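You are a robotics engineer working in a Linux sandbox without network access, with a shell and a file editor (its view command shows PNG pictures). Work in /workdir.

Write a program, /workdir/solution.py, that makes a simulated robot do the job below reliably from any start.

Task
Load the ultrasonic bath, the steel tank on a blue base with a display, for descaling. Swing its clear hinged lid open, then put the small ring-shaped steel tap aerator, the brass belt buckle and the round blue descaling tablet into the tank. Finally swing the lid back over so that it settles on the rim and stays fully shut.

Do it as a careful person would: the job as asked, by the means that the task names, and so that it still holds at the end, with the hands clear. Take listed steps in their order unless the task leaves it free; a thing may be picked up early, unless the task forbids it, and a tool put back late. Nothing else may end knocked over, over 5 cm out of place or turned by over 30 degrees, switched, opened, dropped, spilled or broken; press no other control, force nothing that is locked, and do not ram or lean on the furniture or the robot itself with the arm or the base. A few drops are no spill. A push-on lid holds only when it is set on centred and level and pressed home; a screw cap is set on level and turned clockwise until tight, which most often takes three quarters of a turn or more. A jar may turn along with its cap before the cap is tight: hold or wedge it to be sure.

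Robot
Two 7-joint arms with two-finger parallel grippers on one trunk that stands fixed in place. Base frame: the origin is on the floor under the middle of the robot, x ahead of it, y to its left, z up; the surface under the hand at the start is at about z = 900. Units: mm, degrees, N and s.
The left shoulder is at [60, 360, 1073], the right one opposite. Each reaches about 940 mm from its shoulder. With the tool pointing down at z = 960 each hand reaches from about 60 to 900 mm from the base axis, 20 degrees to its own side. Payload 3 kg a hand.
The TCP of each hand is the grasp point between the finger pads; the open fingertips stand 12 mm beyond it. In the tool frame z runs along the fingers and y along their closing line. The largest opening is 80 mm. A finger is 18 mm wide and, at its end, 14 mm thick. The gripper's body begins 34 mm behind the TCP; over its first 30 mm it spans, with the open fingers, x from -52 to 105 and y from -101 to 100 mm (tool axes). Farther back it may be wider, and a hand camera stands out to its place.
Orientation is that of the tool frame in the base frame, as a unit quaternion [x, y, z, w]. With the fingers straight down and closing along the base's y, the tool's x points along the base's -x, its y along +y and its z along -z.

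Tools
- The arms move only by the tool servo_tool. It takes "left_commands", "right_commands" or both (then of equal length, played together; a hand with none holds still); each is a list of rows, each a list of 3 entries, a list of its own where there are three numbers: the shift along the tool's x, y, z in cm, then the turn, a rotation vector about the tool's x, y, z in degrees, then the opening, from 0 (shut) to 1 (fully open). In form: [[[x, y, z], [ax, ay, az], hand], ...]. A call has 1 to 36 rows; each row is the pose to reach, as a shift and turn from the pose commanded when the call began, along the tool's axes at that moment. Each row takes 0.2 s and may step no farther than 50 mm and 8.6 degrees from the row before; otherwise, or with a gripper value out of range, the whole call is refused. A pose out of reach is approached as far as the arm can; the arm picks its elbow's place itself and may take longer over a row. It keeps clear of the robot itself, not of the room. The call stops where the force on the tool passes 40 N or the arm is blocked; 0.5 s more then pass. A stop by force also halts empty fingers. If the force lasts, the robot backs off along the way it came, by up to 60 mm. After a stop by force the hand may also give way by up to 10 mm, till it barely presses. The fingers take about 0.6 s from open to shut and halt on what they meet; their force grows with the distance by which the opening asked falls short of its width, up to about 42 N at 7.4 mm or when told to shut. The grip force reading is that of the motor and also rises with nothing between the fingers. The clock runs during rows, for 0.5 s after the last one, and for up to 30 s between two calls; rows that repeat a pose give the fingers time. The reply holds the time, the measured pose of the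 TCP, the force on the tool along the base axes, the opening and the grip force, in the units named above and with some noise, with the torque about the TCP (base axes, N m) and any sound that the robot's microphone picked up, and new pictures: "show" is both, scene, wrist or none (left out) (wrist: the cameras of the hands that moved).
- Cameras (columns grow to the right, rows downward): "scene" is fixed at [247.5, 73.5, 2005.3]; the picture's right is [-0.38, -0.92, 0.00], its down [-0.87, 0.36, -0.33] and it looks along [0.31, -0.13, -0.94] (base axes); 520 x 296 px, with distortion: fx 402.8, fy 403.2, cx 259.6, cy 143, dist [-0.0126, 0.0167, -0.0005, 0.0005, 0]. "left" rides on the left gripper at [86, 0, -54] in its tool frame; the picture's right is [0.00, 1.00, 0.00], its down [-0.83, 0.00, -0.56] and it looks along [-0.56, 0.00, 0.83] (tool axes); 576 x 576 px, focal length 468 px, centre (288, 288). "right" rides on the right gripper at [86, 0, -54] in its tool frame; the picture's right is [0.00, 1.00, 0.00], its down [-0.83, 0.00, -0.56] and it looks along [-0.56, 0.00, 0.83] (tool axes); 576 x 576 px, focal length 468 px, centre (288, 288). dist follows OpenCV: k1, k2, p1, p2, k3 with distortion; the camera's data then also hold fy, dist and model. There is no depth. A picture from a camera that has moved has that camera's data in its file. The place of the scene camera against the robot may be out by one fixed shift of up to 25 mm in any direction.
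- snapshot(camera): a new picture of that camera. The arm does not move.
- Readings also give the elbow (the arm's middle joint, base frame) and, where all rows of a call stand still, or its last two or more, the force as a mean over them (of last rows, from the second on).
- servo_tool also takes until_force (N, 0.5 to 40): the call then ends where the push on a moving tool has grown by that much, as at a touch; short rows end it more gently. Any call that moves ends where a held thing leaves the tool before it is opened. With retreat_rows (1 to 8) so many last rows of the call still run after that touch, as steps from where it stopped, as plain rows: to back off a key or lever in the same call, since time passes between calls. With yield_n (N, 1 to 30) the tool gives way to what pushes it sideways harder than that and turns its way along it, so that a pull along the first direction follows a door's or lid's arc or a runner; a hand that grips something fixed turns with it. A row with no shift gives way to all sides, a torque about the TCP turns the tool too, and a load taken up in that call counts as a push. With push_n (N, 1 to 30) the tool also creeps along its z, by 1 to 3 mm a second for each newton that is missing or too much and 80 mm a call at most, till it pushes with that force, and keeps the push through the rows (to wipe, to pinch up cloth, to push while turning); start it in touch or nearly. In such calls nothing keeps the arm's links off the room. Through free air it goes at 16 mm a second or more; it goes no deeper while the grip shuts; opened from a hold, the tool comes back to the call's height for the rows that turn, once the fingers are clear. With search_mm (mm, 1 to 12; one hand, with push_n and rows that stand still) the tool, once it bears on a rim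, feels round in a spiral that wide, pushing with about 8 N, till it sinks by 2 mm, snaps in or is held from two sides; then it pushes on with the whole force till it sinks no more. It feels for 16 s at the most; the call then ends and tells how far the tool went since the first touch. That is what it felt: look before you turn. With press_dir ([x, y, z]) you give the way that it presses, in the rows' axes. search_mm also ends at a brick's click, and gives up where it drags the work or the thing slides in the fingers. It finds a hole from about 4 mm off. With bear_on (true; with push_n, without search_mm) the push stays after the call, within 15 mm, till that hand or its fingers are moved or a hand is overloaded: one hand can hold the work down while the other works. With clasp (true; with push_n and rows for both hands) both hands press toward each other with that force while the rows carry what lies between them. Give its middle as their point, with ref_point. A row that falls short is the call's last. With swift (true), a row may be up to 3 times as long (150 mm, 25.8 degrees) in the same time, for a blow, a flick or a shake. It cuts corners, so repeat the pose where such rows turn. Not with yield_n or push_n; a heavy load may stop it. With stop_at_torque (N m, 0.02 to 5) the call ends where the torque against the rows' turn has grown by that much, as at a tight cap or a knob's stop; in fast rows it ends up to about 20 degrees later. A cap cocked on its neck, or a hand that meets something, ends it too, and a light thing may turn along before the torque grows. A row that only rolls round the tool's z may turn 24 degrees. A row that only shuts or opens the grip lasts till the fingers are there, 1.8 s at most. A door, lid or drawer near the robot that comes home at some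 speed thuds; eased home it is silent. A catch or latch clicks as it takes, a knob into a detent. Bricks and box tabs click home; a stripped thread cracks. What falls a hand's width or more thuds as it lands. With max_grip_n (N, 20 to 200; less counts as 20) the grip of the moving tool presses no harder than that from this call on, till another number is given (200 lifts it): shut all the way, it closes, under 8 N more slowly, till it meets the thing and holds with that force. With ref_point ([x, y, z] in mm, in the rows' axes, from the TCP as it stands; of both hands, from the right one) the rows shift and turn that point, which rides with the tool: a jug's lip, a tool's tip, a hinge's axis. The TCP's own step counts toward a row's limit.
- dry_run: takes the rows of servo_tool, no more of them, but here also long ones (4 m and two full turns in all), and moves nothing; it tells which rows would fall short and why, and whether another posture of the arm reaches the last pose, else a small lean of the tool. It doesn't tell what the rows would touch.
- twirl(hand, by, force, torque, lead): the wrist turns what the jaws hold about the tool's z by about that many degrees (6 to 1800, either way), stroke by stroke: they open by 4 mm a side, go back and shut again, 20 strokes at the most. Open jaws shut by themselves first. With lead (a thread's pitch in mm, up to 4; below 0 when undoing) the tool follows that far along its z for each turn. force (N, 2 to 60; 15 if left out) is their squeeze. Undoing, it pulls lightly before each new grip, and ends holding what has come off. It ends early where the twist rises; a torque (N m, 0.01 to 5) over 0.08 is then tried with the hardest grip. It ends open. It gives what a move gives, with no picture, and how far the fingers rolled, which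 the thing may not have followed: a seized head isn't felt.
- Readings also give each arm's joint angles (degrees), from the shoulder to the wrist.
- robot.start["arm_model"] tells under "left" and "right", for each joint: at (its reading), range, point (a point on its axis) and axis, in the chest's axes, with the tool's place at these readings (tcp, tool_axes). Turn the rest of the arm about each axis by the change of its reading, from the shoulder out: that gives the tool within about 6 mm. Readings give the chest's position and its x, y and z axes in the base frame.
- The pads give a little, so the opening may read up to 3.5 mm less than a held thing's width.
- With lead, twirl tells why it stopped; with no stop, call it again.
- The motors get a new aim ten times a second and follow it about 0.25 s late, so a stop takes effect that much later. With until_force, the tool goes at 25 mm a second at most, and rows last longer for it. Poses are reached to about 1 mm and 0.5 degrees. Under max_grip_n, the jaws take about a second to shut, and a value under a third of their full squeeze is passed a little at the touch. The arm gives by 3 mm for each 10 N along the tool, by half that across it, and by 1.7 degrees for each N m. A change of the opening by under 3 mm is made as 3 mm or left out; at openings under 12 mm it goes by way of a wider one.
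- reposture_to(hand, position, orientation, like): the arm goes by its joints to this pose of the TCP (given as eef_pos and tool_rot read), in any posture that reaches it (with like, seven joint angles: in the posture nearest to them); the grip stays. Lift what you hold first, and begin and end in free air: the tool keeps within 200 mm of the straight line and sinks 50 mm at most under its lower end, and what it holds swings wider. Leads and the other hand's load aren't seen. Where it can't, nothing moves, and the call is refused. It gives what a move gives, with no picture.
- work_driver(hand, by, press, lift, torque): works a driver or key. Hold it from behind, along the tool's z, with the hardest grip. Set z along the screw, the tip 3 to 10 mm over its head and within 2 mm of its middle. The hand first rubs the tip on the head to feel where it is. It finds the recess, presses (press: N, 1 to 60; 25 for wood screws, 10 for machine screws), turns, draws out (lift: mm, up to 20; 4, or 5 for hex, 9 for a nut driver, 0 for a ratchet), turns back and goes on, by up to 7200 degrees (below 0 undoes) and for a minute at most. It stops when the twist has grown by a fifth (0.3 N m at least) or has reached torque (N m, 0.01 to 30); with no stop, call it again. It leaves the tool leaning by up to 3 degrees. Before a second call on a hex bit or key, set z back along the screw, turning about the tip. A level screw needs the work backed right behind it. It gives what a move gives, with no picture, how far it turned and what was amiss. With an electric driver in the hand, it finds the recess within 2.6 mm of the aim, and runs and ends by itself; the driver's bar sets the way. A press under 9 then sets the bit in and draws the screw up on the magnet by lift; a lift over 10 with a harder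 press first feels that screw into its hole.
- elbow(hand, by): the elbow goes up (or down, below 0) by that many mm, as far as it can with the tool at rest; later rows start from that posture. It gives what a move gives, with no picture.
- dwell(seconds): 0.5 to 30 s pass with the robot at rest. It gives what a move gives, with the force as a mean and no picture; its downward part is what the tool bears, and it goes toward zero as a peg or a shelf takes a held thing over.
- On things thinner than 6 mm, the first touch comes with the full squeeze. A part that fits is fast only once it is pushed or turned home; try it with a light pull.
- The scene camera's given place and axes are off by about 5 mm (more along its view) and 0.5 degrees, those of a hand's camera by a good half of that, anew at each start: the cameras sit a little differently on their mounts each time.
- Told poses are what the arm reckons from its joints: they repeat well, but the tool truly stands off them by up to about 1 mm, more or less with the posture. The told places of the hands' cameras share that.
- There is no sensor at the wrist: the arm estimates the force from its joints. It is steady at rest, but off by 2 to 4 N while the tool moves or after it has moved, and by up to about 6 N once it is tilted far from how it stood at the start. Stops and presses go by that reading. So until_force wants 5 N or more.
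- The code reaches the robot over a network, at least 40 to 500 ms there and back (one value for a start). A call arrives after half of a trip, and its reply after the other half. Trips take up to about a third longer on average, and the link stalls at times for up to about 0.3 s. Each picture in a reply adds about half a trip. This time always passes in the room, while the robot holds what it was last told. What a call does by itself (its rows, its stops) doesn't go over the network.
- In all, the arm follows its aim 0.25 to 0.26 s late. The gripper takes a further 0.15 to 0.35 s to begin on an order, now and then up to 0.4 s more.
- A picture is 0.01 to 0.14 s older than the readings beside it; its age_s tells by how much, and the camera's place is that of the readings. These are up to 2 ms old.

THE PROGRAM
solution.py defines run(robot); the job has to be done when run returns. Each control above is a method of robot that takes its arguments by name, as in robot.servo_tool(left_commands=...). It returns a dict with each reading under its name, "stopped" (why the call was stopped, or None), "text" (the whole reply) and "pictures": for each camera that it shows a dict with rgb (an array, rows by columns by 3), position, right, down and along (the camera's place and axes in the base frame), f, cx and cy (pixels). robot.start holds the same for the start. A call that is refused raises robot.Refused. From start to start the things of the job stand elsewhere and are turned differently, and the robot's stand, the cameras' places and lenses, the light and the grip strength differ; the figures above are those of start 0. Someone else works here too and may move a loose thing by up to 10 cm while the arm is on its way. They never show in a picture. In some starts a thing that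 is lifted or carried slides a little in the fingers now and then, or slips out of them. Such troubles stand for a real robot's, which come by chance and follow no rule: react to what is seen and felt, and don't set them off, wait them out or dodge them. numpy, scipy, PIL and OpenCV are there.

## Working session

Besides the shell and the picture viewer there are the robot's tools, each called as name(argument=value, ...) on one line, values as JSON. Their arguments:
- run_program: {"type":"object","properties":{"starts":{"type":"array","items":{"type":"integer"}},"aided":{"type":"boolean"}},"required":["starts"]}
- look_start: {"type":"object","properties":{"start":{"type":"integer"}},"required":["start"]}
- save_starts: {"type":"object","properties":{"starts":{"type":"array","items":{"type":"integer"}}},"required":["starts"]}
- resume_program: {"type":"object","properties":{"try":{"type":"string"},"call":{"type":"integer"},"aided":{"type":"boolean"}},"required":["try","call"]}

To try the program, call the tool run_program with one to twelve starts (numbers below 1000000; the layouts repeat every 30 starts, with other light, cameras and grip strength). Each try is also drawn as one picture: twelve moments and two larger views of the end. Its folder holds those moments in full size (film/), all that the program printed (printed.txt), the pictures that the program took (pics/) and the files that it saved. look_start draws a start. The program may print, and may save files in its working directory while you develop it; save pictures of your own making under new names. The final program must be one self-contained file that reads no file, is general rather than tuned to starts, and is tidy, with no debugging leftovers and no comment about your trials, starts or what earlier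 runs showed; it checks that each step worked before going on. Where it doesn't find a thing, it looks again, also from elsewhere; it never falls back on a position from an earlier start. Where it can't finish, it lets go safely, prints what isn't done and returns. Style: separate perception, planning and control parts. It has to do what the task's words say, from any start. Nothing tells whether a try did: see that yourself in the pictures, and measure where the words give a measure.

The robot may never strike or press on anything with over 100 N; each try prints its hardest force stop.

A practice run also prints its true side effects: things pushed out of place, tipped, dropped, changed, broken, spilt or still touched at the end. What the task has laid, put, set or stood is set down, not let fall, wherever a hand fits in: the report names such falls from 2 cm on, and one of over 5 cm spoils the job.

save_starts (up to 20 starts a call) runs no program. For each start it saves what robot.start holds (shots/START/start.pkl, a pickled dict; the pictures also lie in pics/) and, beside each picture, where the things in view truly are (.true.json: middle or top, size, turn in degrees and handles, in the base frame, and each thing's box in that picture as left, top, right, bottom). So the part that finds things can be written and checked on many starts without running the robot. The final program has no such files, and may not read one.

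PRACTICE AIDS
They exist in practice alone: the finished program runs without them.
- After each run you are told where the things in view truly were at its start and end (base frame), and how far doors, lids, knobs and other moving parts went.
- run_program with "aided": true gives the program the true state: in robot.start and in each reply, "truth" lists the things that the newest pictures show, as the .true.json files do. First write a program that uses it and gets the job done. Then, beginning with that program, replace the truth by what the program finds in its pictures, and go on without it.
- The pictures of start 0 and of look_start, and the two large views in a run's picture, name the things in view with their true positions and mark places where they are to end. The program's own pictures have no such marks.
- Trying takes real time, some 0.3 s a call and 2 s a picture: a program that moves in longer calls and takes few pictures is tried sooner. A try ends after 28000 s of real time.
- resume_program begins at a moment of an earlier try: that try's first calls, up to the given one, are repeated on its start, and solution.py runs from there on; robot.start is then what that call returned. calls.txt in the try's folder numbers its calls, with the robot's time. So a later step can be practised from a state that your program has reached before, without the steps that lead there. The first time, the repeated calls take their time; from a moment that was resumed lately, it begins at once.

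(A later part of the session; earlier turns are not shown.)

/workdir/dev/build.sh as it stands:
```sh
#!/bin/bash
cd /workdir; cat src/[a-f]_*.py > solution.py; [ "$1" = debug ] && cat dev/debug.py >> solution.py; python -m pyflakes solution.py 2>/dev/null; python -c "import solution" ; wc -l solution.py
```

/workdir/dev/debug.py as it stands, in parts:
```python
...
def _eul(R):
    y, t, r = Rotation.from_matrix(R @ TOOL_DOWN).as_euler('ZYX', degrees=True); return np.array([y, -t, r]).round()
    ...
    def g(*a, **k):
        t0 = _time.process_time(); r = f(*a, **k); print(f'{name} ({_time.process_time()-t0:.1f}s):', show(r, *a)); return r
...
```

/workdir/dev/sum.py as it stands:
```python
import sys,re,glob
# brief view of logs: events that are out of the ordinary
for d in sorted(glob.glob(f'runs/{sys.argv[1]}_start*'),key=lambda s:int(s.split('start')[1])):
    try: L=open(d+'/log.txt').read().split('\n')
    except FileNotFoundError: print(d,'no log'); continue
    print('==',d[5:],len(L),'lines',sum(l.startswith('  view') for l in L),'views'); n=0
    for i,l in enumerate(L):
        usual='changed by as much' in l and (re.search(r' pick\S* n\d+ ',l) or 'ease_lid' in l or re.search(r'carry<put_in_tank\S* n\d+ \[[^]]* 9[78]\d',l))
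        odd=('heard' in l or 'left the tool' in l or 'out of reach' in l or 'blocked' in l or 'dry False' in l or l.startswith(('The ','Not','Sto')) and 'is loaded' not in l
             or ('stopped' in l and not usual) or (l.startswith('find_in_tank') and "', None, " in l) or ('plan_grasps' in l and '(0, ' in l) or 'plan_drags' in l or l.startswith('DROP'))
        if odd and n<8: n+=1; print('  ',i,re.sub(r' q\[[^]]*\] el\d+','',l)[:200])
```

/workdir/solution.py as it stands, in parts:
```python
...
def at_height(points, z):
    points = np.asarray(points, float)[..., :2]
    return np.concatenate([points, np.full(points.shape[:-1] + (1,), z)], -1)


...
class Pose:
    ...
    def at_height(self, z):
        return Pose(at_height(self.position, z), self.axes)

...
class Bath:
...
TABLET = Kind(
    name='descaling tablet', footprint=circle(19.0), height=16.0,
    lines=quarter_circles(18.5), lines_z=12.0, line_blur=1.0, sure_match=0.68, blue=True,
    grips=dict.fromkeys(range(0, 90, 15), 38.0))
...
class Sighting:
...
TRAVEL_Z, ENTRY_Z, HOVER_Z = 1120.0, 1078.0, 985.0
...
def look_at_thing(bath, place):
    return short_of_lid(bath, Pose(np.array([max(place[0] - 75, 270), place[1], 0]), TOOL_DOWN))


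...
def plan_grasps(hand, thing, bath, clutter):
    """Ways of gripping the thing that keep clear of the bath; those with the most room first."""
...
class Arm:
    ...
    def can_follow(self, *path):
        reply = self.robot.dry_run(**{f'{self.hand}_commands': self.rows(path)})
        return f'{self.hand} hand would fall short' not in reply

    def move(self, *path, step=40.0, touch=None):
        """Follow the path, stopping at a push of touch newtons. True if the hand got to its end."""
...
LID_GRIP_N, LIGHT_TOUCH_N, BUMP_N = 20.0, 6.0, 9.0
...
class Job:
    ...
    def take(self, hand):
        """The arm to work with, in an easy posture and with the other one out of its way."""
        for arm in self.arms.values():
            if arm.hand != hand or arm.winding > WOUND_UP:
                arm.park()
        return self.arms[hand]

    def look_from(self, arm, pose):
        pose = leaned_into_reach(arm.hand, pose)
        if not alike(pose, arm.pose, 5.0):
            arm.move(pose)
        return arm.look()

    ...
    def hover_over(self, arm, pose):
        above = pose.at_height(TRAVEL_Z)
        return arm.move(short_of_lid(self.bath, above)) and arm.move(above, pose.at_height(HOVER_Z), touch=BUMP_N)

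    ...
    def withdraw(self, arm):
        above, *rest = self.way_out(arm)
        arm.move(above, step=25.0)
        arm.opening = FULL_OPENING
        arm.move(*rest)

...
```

```bash
cd /workdir && dev/build.sh debug && cat > dev/near.py <<'E'


def run(robot):
    job = Job(robot); job.bath = Bath(700., 80., 0.)
    class NoClutter:
        def under(self, p): return np.zeros(len(p))
    for x, y in [(305,-287),(215,-220),(215,-300),(215,-380),(250,-260),(250,-340),(250,-440),(290,-220),(290,-360),(330,-300),(345,-360),(360,-300)]:
        thing = Sighting(TABLET, np.array([x, y, 900.]), 0, 1)
        arm = job.take('right'); job.look_from(arm, look_at_thing(job.bath, thing.place))
        G = plan_grasps('right', thing, job.bath, NoClutter())
        k = next((i for i, g in enumerate(G[:15]) if arm.can_follow(g.pose.at_height(TRAVEL_Z), g.pose)), None)
        if k is None: _print(x, y, len(G), 'none'); continue
        pose = G[k].pose; arm.opening = 58.
        a = job.hover_over(arm, pose)
        b = arm.move(pose.at_height(HOVER_Z - 10.0), pose.at_height(pose.position[2] + 8.0), touch=LIGHT_TOUCH_N)
        c = b and arm.move(pose, step=1.3, touch=LIGHT_TOUCH_N)
        _print(x, y, len(G), k, _eul(pose.axes), a, b, c, arm.pose.position - pose.position, np.round(arm.joints).astype(int))
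        job.withdraw(arm)
    open('log.txt', 'w').write('\n'.join(_LOG))
E
cat dev/near.py >> solution.py
```

```text
1336 solution.py
```

run_program(starts=[24], aided=true)

```text
start 24: the program ran to its end; ended at 236 s after 109 calls; force stops 0; side effects: none; picture: runs/033_start24/film.png
truly, at the start (base frame, mm): ultrasonic bath lid middle [695.0, 80.0, 1041.0], turned to -0.0 degrees (shut 0.0, open 105.0); tap aerator middle [505.0, 282.0, 908.0], turned -109.0 degrees; ultrasonic bath top [700.0, 80.0, 954.0], turned -90.0 degrees; brass belt buckle middle [566.0, 242.0, 904.0], turned -104.0 degrees; descaling tablet middle [235.0, -139.0, 908.0], turned 170.0 degrees
truly, at the end (base frame, mm): ultrasonic bath lid middle [695.0, 80.0, 1041.0], turned to -0.0 degrees (shut 0.0, open 105.0); tap aerator middle [505.0, 282.0, 908.0], turned -109.0 degrees; ultrasonic bath top [700.0, 80.0, 954.0], turned -90.0 degrees; brass belt buckle middle [566.0, 242.0, 904.0], turned -104.0 degrees; descaling tablet middle [235.0, -139.0, 908.0], turned 170.0 degrees; battery tester button middle [526.0, -334.0, 927.0], slid to -0.0 (shut 0.0, open 3.0); battery charger refresh button middle [525.0, -200.0, 925.0], slid to -0.0 (shut 0.0, open 3.0); battery tester middle [560.0, -360.0, 919.0], turned -90.0 degrees; battery charger middle [580.0, -200.0, 918.0], turned -90.0 degrees; wind-up torch switch switch middle [559.0, -501.0, 941.0], turned to -0.0 degrees (shut 0.0, open 20.0); sponge middle [500.0, 350.0, 916.0]; wind-up torch middle [551.0, -535.0, 920.0], turned -104.0 degrees; nail brush middle [460.0, 560.0, 917.0], turned -75.0 degrees; shower rose middle [510.0, 0.0, 908.0], turned -50.0 degrees; middle top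 drawer middle [416.0, -450.0, 742.0], slid to 0.0 (shut 0.0, open 380.0); blue rechargeable battery middle [729.0, -314.0, 911.0], turned -90.0 degrees
truly, parts that move: ultrasonic bath lid turns from 0 (shut) to 105 (open) degrees: -0 at the start, -0 to -0 on the way, -0 at the end; ultrasonic bath time button slides from 0 (shut) to 3 (open) mm: -0 at the start, -0 to -0 on the way, -0 at the end; battery tester button slides from 0 (shut) to 3 (open) mm: -0 at the start, -0 to -0 on the way, -0 at the end; battery charger refresh button slides from 0 (shut) to 3 (open) mm: -0 at the start, -0 to -0 on the way, -0 at the end; wind-up torch crank turns from 0 (shut) to 360 (open) degrees: 0 at the start, 0 to 0 on the way, 0 at the end; middle top drawer slides from 0 (shut) to 380 (open) mm: 0 at the start, 0 to 0 on the way, 0 at the end; left top drawer slides from 0 (shut) to 380 (open) mm: 0 at the start, 0 to 0 on the way, 0 at the end; ultrasonic bath start button slides from 0 (shut) to 3 (open) mm: -0 at the start, -0 to -0 on the way, -0 at the end
305 -287 96 0 [  0. -20.   0.] True True True [0.1 0.6 0.4] [ 31 -26 -20 168  -4  57  18]
215 -220 44 0 [  0. -30.   0.] True True True [ 0.4  0.3 -0.2] [ 38 -30  -9 172  12  64  24]
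215 -300 15 0 [  0. -40.   0.] True True True [-0.4 -0.4 -0.4] [ 33 -28 -23 170  -1  75  16]
215 -380 10 0 [  0. -40.   0.] True True False [ 0.1  0.3 -0.2] [ 28 -33 -38 171 -19  79  13]
250 -260 47 0 [  0. -30.   0.] True True True [ 0.4  0.1 -0.3] [ 35 -27 -17 169   3  65  19]
250 -340 33 0 [  0. -30.   0.] True True True [ 0.  -0.2 -0.3] [ 29 -33 -29 171 -12  70  15]
250 -440 42 0 [  0. -30.   0.] True True True [ 0.2  0.4 -0.4] [ 25 -36 -47 168 -31  75   9]
290 -220 127 0 [  0. -10.   0.] True True True [ 0. -1.  0.] [ 34 -30  -6 172   2  46  28]
290 -360 65 0 [  0. -20.   0.] True True True [0.1 0.3 0.1] [ 27 -34 -32 171 -19  61  15]
330 -300 141 0 [  0. -10.   0.] True True True [ 0.  -0.2 -0.7] [ 29 -29 -21 170 -11  47  19]
345 -360 164 0 [  0. -10.   0.] True True True [-0.1 -0.5  0. ] [ 27 -28 -32 168 -19  49  14]
360 -300 261 0 [ 0. -0.  0.] True True True [-0.6 -0.6  0.4] [ 28 -28 -21 172 -17  35  22]
```

```bash
cd /workdir && dev/build.sh && python dev/sum.py 033
```

```text
1274 solution.py
== 033_start24 121 lines 12 views
   38   t78 r  n8 [ 215.1 -379.7  915.3] [ -0. -40.  -0.] F[0.9, -0.1, -1.4] w58.0 ["stopped in row 8 (right hand): the force on the tool changed by as much as was asked; the commanded pose now lies on the 
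```

```bash
cd /workdir && dev/build.sh debug
```

```text
1336 solution.py
```

run_program(starts=[51,84,82], aided=true)

```text
start 51: the program ran to its end; ended at 251 s after 115 calls; force stops 0; side effects: none; picture: runs/034_start51/film.png
truly, at the start (base frame, mm): ultrasonic bath lid middle [695.0, -20.0, 1041.0], turned to -0.0 degrees (shut 0.0, open 105.0); tap aerator middle [544.0, 133.0, 908.0], turned 10.0 degrees; ultrasonic bath top [700.0, -20.0, 954.0], turned -90.0 degrees; brass belt buckle middle [655.0, 141.0, 904.0], turned 13.0 degrees; descaling tablet middle [305.0, -287.0, 908.0], turned 105.0 degrees
truly, at the end (base frame, mm): ultrasonic bath lid middle [691.0, -20.0, 1041.0], turned to -0.0 degrees (shut 0.0, open 105.0); tap aerator middle [670.0, 36.0, 962.0], turned 24.0 degrees; ultrasonic bath top [696.0, -20.0, 954.0], turned -90.0 degrees; brass belt buckle middle [679.0, -68.0, 958.0], turned 89.0 degrees; descaling tablet middle [702.0, 20.0, 962.0], turned 100.0 degrees; battery tester button middle [526.0, -434.0, 927.0], slid to -0.0 (shut 0.0, open 3.0); battery charger refresh button middle [525.0, -300.0, 925.0], slid to -0.0 (shut 0.0, open 3.0); battery tester middle [560.0, -460.0, 919.0], turned -90.0 degrees; sponge middle [500.0, 250.0, 916.0]; battery charger middle [580.0, -300.0, 918.0], turned -90.0 degrees; wind-up torch crank middle [518.0, -658.0, 966.0], turned to 0.0 degrees (shut 0.0, open 360.0); wind-up torch switch switch middle [559.0, -601.0, 941.0], turned to -0.0 degrees (shut 0.0, open 20.0); wind-up torch middle [551.0, -635.0, 920.0], turned -104.0 degrees
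truly, parts that move: ultrasonic bath lid turns from 0 (shut) to 105 (open) degrees: -0 at the start, -0 to 102.1 on the way, -0 at the end; battery charger refresh button slides from 0 (shut) to 3 (open) mm: -0 at the start, -0 to -0 on the way, -0 at the end; ultrasonic bath start button slides from 0 (shut) to 3 (open) mm: -0 at the start, -0 to -0 on the way, -0 at the end; ultrasonic bath time button slides from 0 (shut) to 3 (open) mm: -0 at the start, -0 to -0 on the way, -0 at the end; tea towel holder bottom arm turns from 0 (shut) to 80 (open) degrees: 8 at the start, 8 to 8 on the way, 8 at the end; crank washer crank turns from 0 (shut) to 360 (open) degrees: 0 at the start, 0 to 0 on the way, 0 at the end; tea towel holder second arm turns from 0 (shut) to 80 (open) degrees: 13 at the start, 13 to 13 on the way, 13 at the end; tea towel holder third arm turns from 0 (shut) to 80 (open) degrees: 18 at the start, 18 to 18 on the way, 18 at the end
The bath is loaded and its lid is shut.

start 84: the program ran to its end; ended at 363 s after 145 calls; force stops 0; side effects: none; picture: runs/034_start84/film.png
truly, at the start (base frame, mm): ultrasonic bath lid middle [695.0, 80.0, 1041.0], turned to -0.0 degrees (shut 0.0, open 105.0); tap aerator middle [505.0, 282.0, 908.0], turned -109.0 degrees; ultrasonic bath top [700.0, 80.0, 954.0], turned -90.0 degrees; brass belt buckle middle [566.0, 242.0, 904.0], turned -104.0 degrees; descaling tablet middle [235.0, -139.0, 908.0], turned 170.0 degrees; sponge middle [500.0, 350.0, 916.0]
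truly, at the end (base frame, mm): ultrasonic bath lid middle [701.0, 81.0, 1041.0], turned to -0.0 degrees (shut 0.0, open 105.0); ultrasonic bath top [706.0, 81.0, 954.0], turned -90.0 degrees; brass belt buckle middle [690.0, 32.0, 958.0], turned 0.0 degrees; descaling tablet middle [710.0, 115.0, 962.0], turned 174.0 degrees; wind-up torch crank middle [517.0, -558.0, 966.0], turned to 0.0 degrees (shut 0.0, open 360.0); sponge middle [500.0, 350.0, 916.0]; battery tester button middle [526.0, -334.0, 927.0], slid to -0.0 (shut 0.0, open 3.0); wind-up torch switch switch middle [559.0, -501.0, 941.0], turned to -0.0 degrees (shut 0.0, open 20.0); battery tester middle [560.0, -360.0, 919.0], turned -90.0 degrees; wind-up torch middle [551.0, -535.0, 920.0], turned -104.0 degrees; battery charger refresh button middle [525.0, -200.0, 925.0], slid to -0.0 (shut 0.0, open 3.0); battery charger middle [580.0, -200.0, 918.0], turned -90.0 degrees; yellow sponge middle [640.0, 560.0, 916.0]; ultrasonic bath time button middle [608.0, 151.0, 946.0], slid to -0.0 (shut 0.0, open 3.0)
truly, parts that move: ultrasonic bath lid turns from 0 (shut) to 105 (open) degrees: -0 at the start, -0 to 103.3 on the way, -0 at the end; ultrasonic bath time button slides from 0 (shut) to 3 (open) mm: -0 at the start, -0 to -0 on the way, -0 at the end; battery charger refresh button slides from 0 (shut) to 3 (open) mm: -0 at the start, -0 to -0 on the way, -0 at the end; battery tester button slides from 0 (shut) to 3 (open) mm: -0 at the start, -0 to -0 on the way, -0 at the end; wind-up torch crank turns from 0 (shut) to 360 (open) degrees: 0 at the start, 0 to 0 on the way, 0 at the end; wind-up torch switch switch turns from 0 (shut) to 20 (open) degrees: -0 at the start, -0 to -0 on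 the way, -0 at the end; ultrasonic bath start button slides from 0 (shut) to 3 (open) mm: -0 at the start, -0 to -0 on the way, -0 at the end; left top drawer slides from 0 (shut) to 380 (open) mm: 0 at the start, 0 to 0 on the way, 0 at the end
The belt buckle slipped out of the fingers.
The bath is loaded and its lid is shut.

start 82: the program ran to its end; ended at 285 s after 128 calls; force stops 0; side effects: none; picture: runs/034_start82/film.png
truly, at the start (base frame, mm): ultrasonic bath lid middle [745.0, 30.0, 1041.0], turned to -0.0 degrees (shut 0.0, open 105.0); tap aerator middle [536.0, 209.0, 908.0], turned 113.0 degrees; ultrasonic bath top [750.0, 30.0, 954.0], turned -90.0 degrees; brass belt buckle middle [588.0, 53.0, 904.0], turned -116.0 degrees; descaling tablet middle [516.0, -351.0, 908.0], turned -58.0 degrees
truly, at the end (base frame, mm): ultrasonic bath lid middle [740.0, 30.0, 1041.0], turned to -0.0 degrees (shut 0.0, open 105.0); ultrasonic bath top [745.0, 30.0, 954.0], turned -90.0 degrees; brass belt buckle middle [728.0, -17.0, 958.0], turned -92.0 degrees; descaling tablet middle [749.0, 70.0, 962.0], turned -57.0 degrees; nail brush middle [510.0, 510.0, 917.0], turned -75.0 degrees; battery tester button middle [576.0, -384.0, 927.0], slid to -0.0 (shut 0.0, open 3.0); sponge middle [550.0, 300.0, 916.0]; wind-up torch crank middle [567.0, -608.0, 966.0], turned to 0.0 degrees (shut 0.0, open 360.0); battery tester middle [610.0, -410.0, 919.0], turned -90.0 degrees; battery charger refresh button middle [575.0, -250.0, 925.0], slid to -0.0 (shut 0.0, open 3.0); wind-up torch switch switch middle [609.0, -551.0, 941.0], turned to -0.0 degrees (shut 0.0, open 20.0); wind-up torch middle [601.0, -585.0,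 920.0], turned -104.0 degrees; battery charger middle [630.0, -250.0, 918.0], turned -90.0 degrees
truly, parts that move: ultrasonic bath lid turns from 0 (shut) to 105 (open) degrees: -0 at the start, -0 to 101.7 on the way, -0 at the end; battery charger refresh button slides from 0 (shut) to 3 (open) mm: -0 at the start, -0 to -0 on the way, -0 at the end; battery tester button slides from 0 (shut) to 3 (open) mm: -0 at the start, -0 to -0 on the way, -0 at the end; wind-up torch crank turns from 0 (shut) to 360 (open) degrees: 0 at the start, 0 to 0 on the way, 0 at the end; ultrasonic bath start button slides from 0 (shut) to 3 (open) mm: -0 at the start, -0 to -0 on the way, -0 at the end; ultrasonic bath time button slides from 0 (shut) to 3 (open) mm: -0 at the start, -0 to -0 on the way, -0 at the end; left top drawer slides from 0 (shut) to 380 (open) mm: 0 at the start, 0 to 0 on the way, 0 at the end; crank washer crank turns from 0 (shut) to 360 (open) degrees: 0 at the start, 0 to 0 on the way, 0 at the end
The bath is loaded and its lid is shut.
```

```bash
cd /workdir && echo "
TILT_COSTS = {-40: 0}" >> solution.py
```

```text
(no output)
```

run_program(starts=[81], aided=true)

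```text
start 81: the program ran to its end; ended at 333 s after 139 calls; force stops 0; side effects: none; picture: runs/035_start81/film.png
truly, at the start (base frame, mm): ultrasonic bath lid middle [695.0, -20.0, 1041.0], turned to -0.0 degrees (shut 0.0, open 105.0); tap aerator middle [544.0, 133.0, 908.0], turned 10.0 degrees; ultrasonic bath top [700.0, -20.0, 954.0], turned -90.0 degrees; brass belt buckle middle [655.0, 140.0, 904.0], turned 13.0 degrees; descaling tablet middle [305.0, -287.0, 908.0], turned 105.0 degrees; ultrasonic bath start button middle [602.0, -90.0, 946.0], slid to -0.0 (shut 0.0, open 3.0); shower rose middle [510.0, -100.0, 908.0], turned -50.0 degrees; battery charger refresh button middle [525.0, -300.0, 925.0], slid to -0.0 (shut 0.0, open 3.0)
truly, at the end (base frame, mm): ultrasonic bath lid middle [693.0, -20.0, 1041.0], turned to -0.0 degrees (shut 0.0, open 105.0); tap aerator middle [694.0, 36.0, 962.0], turned -125.0 degrees; ultrasonic bath top [698.0, -20.0, 954.0], turned -90.0 degrees; brass belt buckle middle [689.0, -56.0, 958.0], turned -91.0 degrees; descaling tablet middle [681.0, 9.0, 970.0], turned 107.0 degrees; nail brush middle [460.0, 460.0, 917.0], turned -75.0 degrees; battery tester button middle [526.0, -434.0, 927.0], slid to -0.0 (shut 0.0, open 3.0); battery charger refresh button middle [525.0, -300.0, 925.0], slid to -0.0 (shut 0.0, open 3.0); sponge middle [500.0, 250.0, 916.0]; battery tester middle [560.0, -460.0, 919.0], turned -90.0 degrees; battery charger middle [580.0, -300.0, 918.0], turned -90.0 degrees; wind-up torch crank middle [517.0, -658.0, 966.0], turned to 0.0 degrees (shut 0.0, open 360.0); wind-up torch switch switch middle [559.0, -601.0, 941.0], turned to -0.0 degrees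 (shut 0.0, open 20.0); yellow sponge middle [640.0, 460.0, 916.0]; wind-up torch middle [551.0, -635.0, 920.0], turned -104.0 degrees
truly, parts that move: ultrasonic bath lid turns from 0 (shut) to 105 (open) degrees: -0 at the start, -0 to 102.4 on the way, -0 at the end; ultrasonic bath start button slides from 0 (shut) to 3 (open) mm: -0 at the start, -0 to -0 on the way, -0 at the end; battery charger refresh button slides from 0 (shut) to 3 (open) mm: -0 at the start, -0 to -0 on the way, -0 at the end; ultrasonic bath time button slides from 0 (shut) to 3 (open) mm: -0 at the start, -0 to -0 on the way, -0 at the end; tea towel holder bottom arm turns from 0 (shut) to 80 (open) degrees: 8 at the start, 8 to 8 on the way, 8 at the end; crank washer crank turns from 0 (shut) to 360 (open) degrees: 0 at the start, 0 to 0 on the way, 0 at the end; tea towel holder second arm turns from 0 (shut) to 80 (open) degrees: 13 at the start, 13 to 13 on the way, 13 at the end; tea towel holder third arm turns from 0 (shut) to 80 (open) degrees: 18 at the start, 18 to 18 on the way, 18 at the end
The bath is loaded and its lid is shut.
```

```bash
cd /workdir && dev/build.sh && python dev/sum.py 034 && python dev/sum.py 035; grep -h "grip<pick" runs/03[45]*/log.txt | cut -c1-140
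```

```text
1274 solution.py
== 034_start51 151 lines 24 views
== 034_start82 168 lines 26 views
   69 plan_drags (0.3s): (64, (array([-9.6, 54.2,  0. ]), array([ 0., -0.,  0.])))
   74   t121 l drag<load n9 [587.6  54.3 920.5] [-0.  0. -0.] F[0.6, -0.1, 1.1] w0.6 ["stopped in row 9 (left hand): the force on the tool changed by as much as was asked; the commanded pose now lies on the
== 034_start84 193 lines 32 views
   81   t158 l carry<put_in_tank<load n20 [ 565.9  242.3 1049.7] [77.  0. -0.] F[-0.6, 1.4, 2.1] w12.2 ['stopped in row 6 (left hand): the held thing left the tool; the commanded pose is now the measured on
   83 The belt buckle slipped out of the fingers.
== 035_start81 183 lines 28 views
   69 plan_drags (0.4s): (44, (array([-55.,   0.,   0.]), array([-60.,  -0.,   0.])))
   85 plan_drags (0.5s): (88, (array([-55.,   0.,   0.]), array([-30.,  -0.,   0.])))
   90   t166 l drag<load n9 [602.9 138.8 920.4] [-30.   0.   0.] F[1.6, 1.6, 2.2] w0.0 ["stopped in row 9 (left hand): the force on the tool changed by as much as was asked; the commanded pose now lies on t
   157 find_in_tank (0.4s): [('tap', None, ([695.0, 36.0, 962.0], -125.0, 0)), ('bel', '[689.2 -57.6 954. ] yaw89 0.85', ([691.0, -57.0, 958.0], -92.0, 0)), ('des', '[683.7  16.4 954. ] yaw0 0.80', ([684.0, 
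  t71 l set_fingers<grip<pick<load n3 [544.8 131.6 916.1] [-15.   0.  -0.] F[-1.3, -2.4, 1.2] w21.9 q[ 30  11  -5 130   2  39   9] el1368 
  t127 l set_fingers<grip<pick<load n3 [656.  139.8 912.5] [-78.   0.   0.] F[-1.0, -1.0, 0.2] w44.4 q[ 22  26  -2 108   2  46 -59] el1322 
  t177 r set_fingers<grip<pick<load n3 [ 305.5 -287.2  915.5] [  0. -20.  -0.] F[-0.2, -0.7, -1.5] w36.6 q[ 53 -33 -45 167 -20  60  30] el13
  t72 l set_fingers<grip<pick<load n3 [536.1 209.3 915.1] [75. -0.  0.] F[-0.3, -0.7, 0.3] w23.1 q[-93 -17 112 136  25  41  75] el1367 
  t161 l set_fingers<grip<pick<load n3 [579.1 103.9 912.3] [-28.  -0.   0.] F[-0.4, -0.1, -0.2] w44.1 q[-23  27  52 119 -30  47  18] el1330 
  t211 r set_fingers<grip<pick<load n3 [ 515.7 -350.4  915.4] [ 0. -0. -0.] F[0.7, 1.3, -0.8] w36.8 q[  3   0  -2 145   0  36   1] el1389 
  t90 l set_fingers<grip<pick<load n3 [506.  279.7 915.3] [-90.   0.   0.] F[-0.1, -0.1, 1.5] w21.7 q[-12  -1  22 146   1  35 -81] el1390 
  t157 l set_fingers<grip<pick<load n3 [565.8 242.3 913. ] [77.  0. -0.] F[-0.4, -0.9, 1.5] w47.9 q[-39  14  51 133 -18  39 102] el1366 
  t196 l set_fingers<grip<pick<load n3 [616.7 231.6 912.9] [-86.   0.   0.] F[0.2, -1.1, 0.3] w47.9 q[-27  21  41 122 -20  43 -59] el1345 
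  t278 r set_fingers<grip<pick<load n3 [ 234.6 -138.5  915.7] [ -0. -10.   0.] F[0.3, 1.2, 1.5] w36.8 q[ 29 -30  24 171  27  47  29] el1385 
  t80 l set_fingers<grip<pick<load n3 [544.6 133.6 915.3] [135. -40.   0.] F[2.9, 0.6, 0.5] w22.8 q[  5  11  25 135 112   7  54] el1370 
  t199 l set_fingers<grip<pick<load n3 [555.  135.5 915.6] [135. -40.  -0.] F[3.7, 1.9, 4.6] w44.2 q[ -4  13  34 133 113   5  50] el1366 
  t259 r set_fingers<grip<pick<load n3 [ 304.5 -286.4  915.5] [ -1. -40.  -0.] F[0.7, 1.4, -1.1] w36.5 q[ -5 -10  17 154  10  75   5] el1398
```

```bash
cd /workdir && cp -r src src_v4 && dev/build.sh debug
```

```text
1336 solution.py
```

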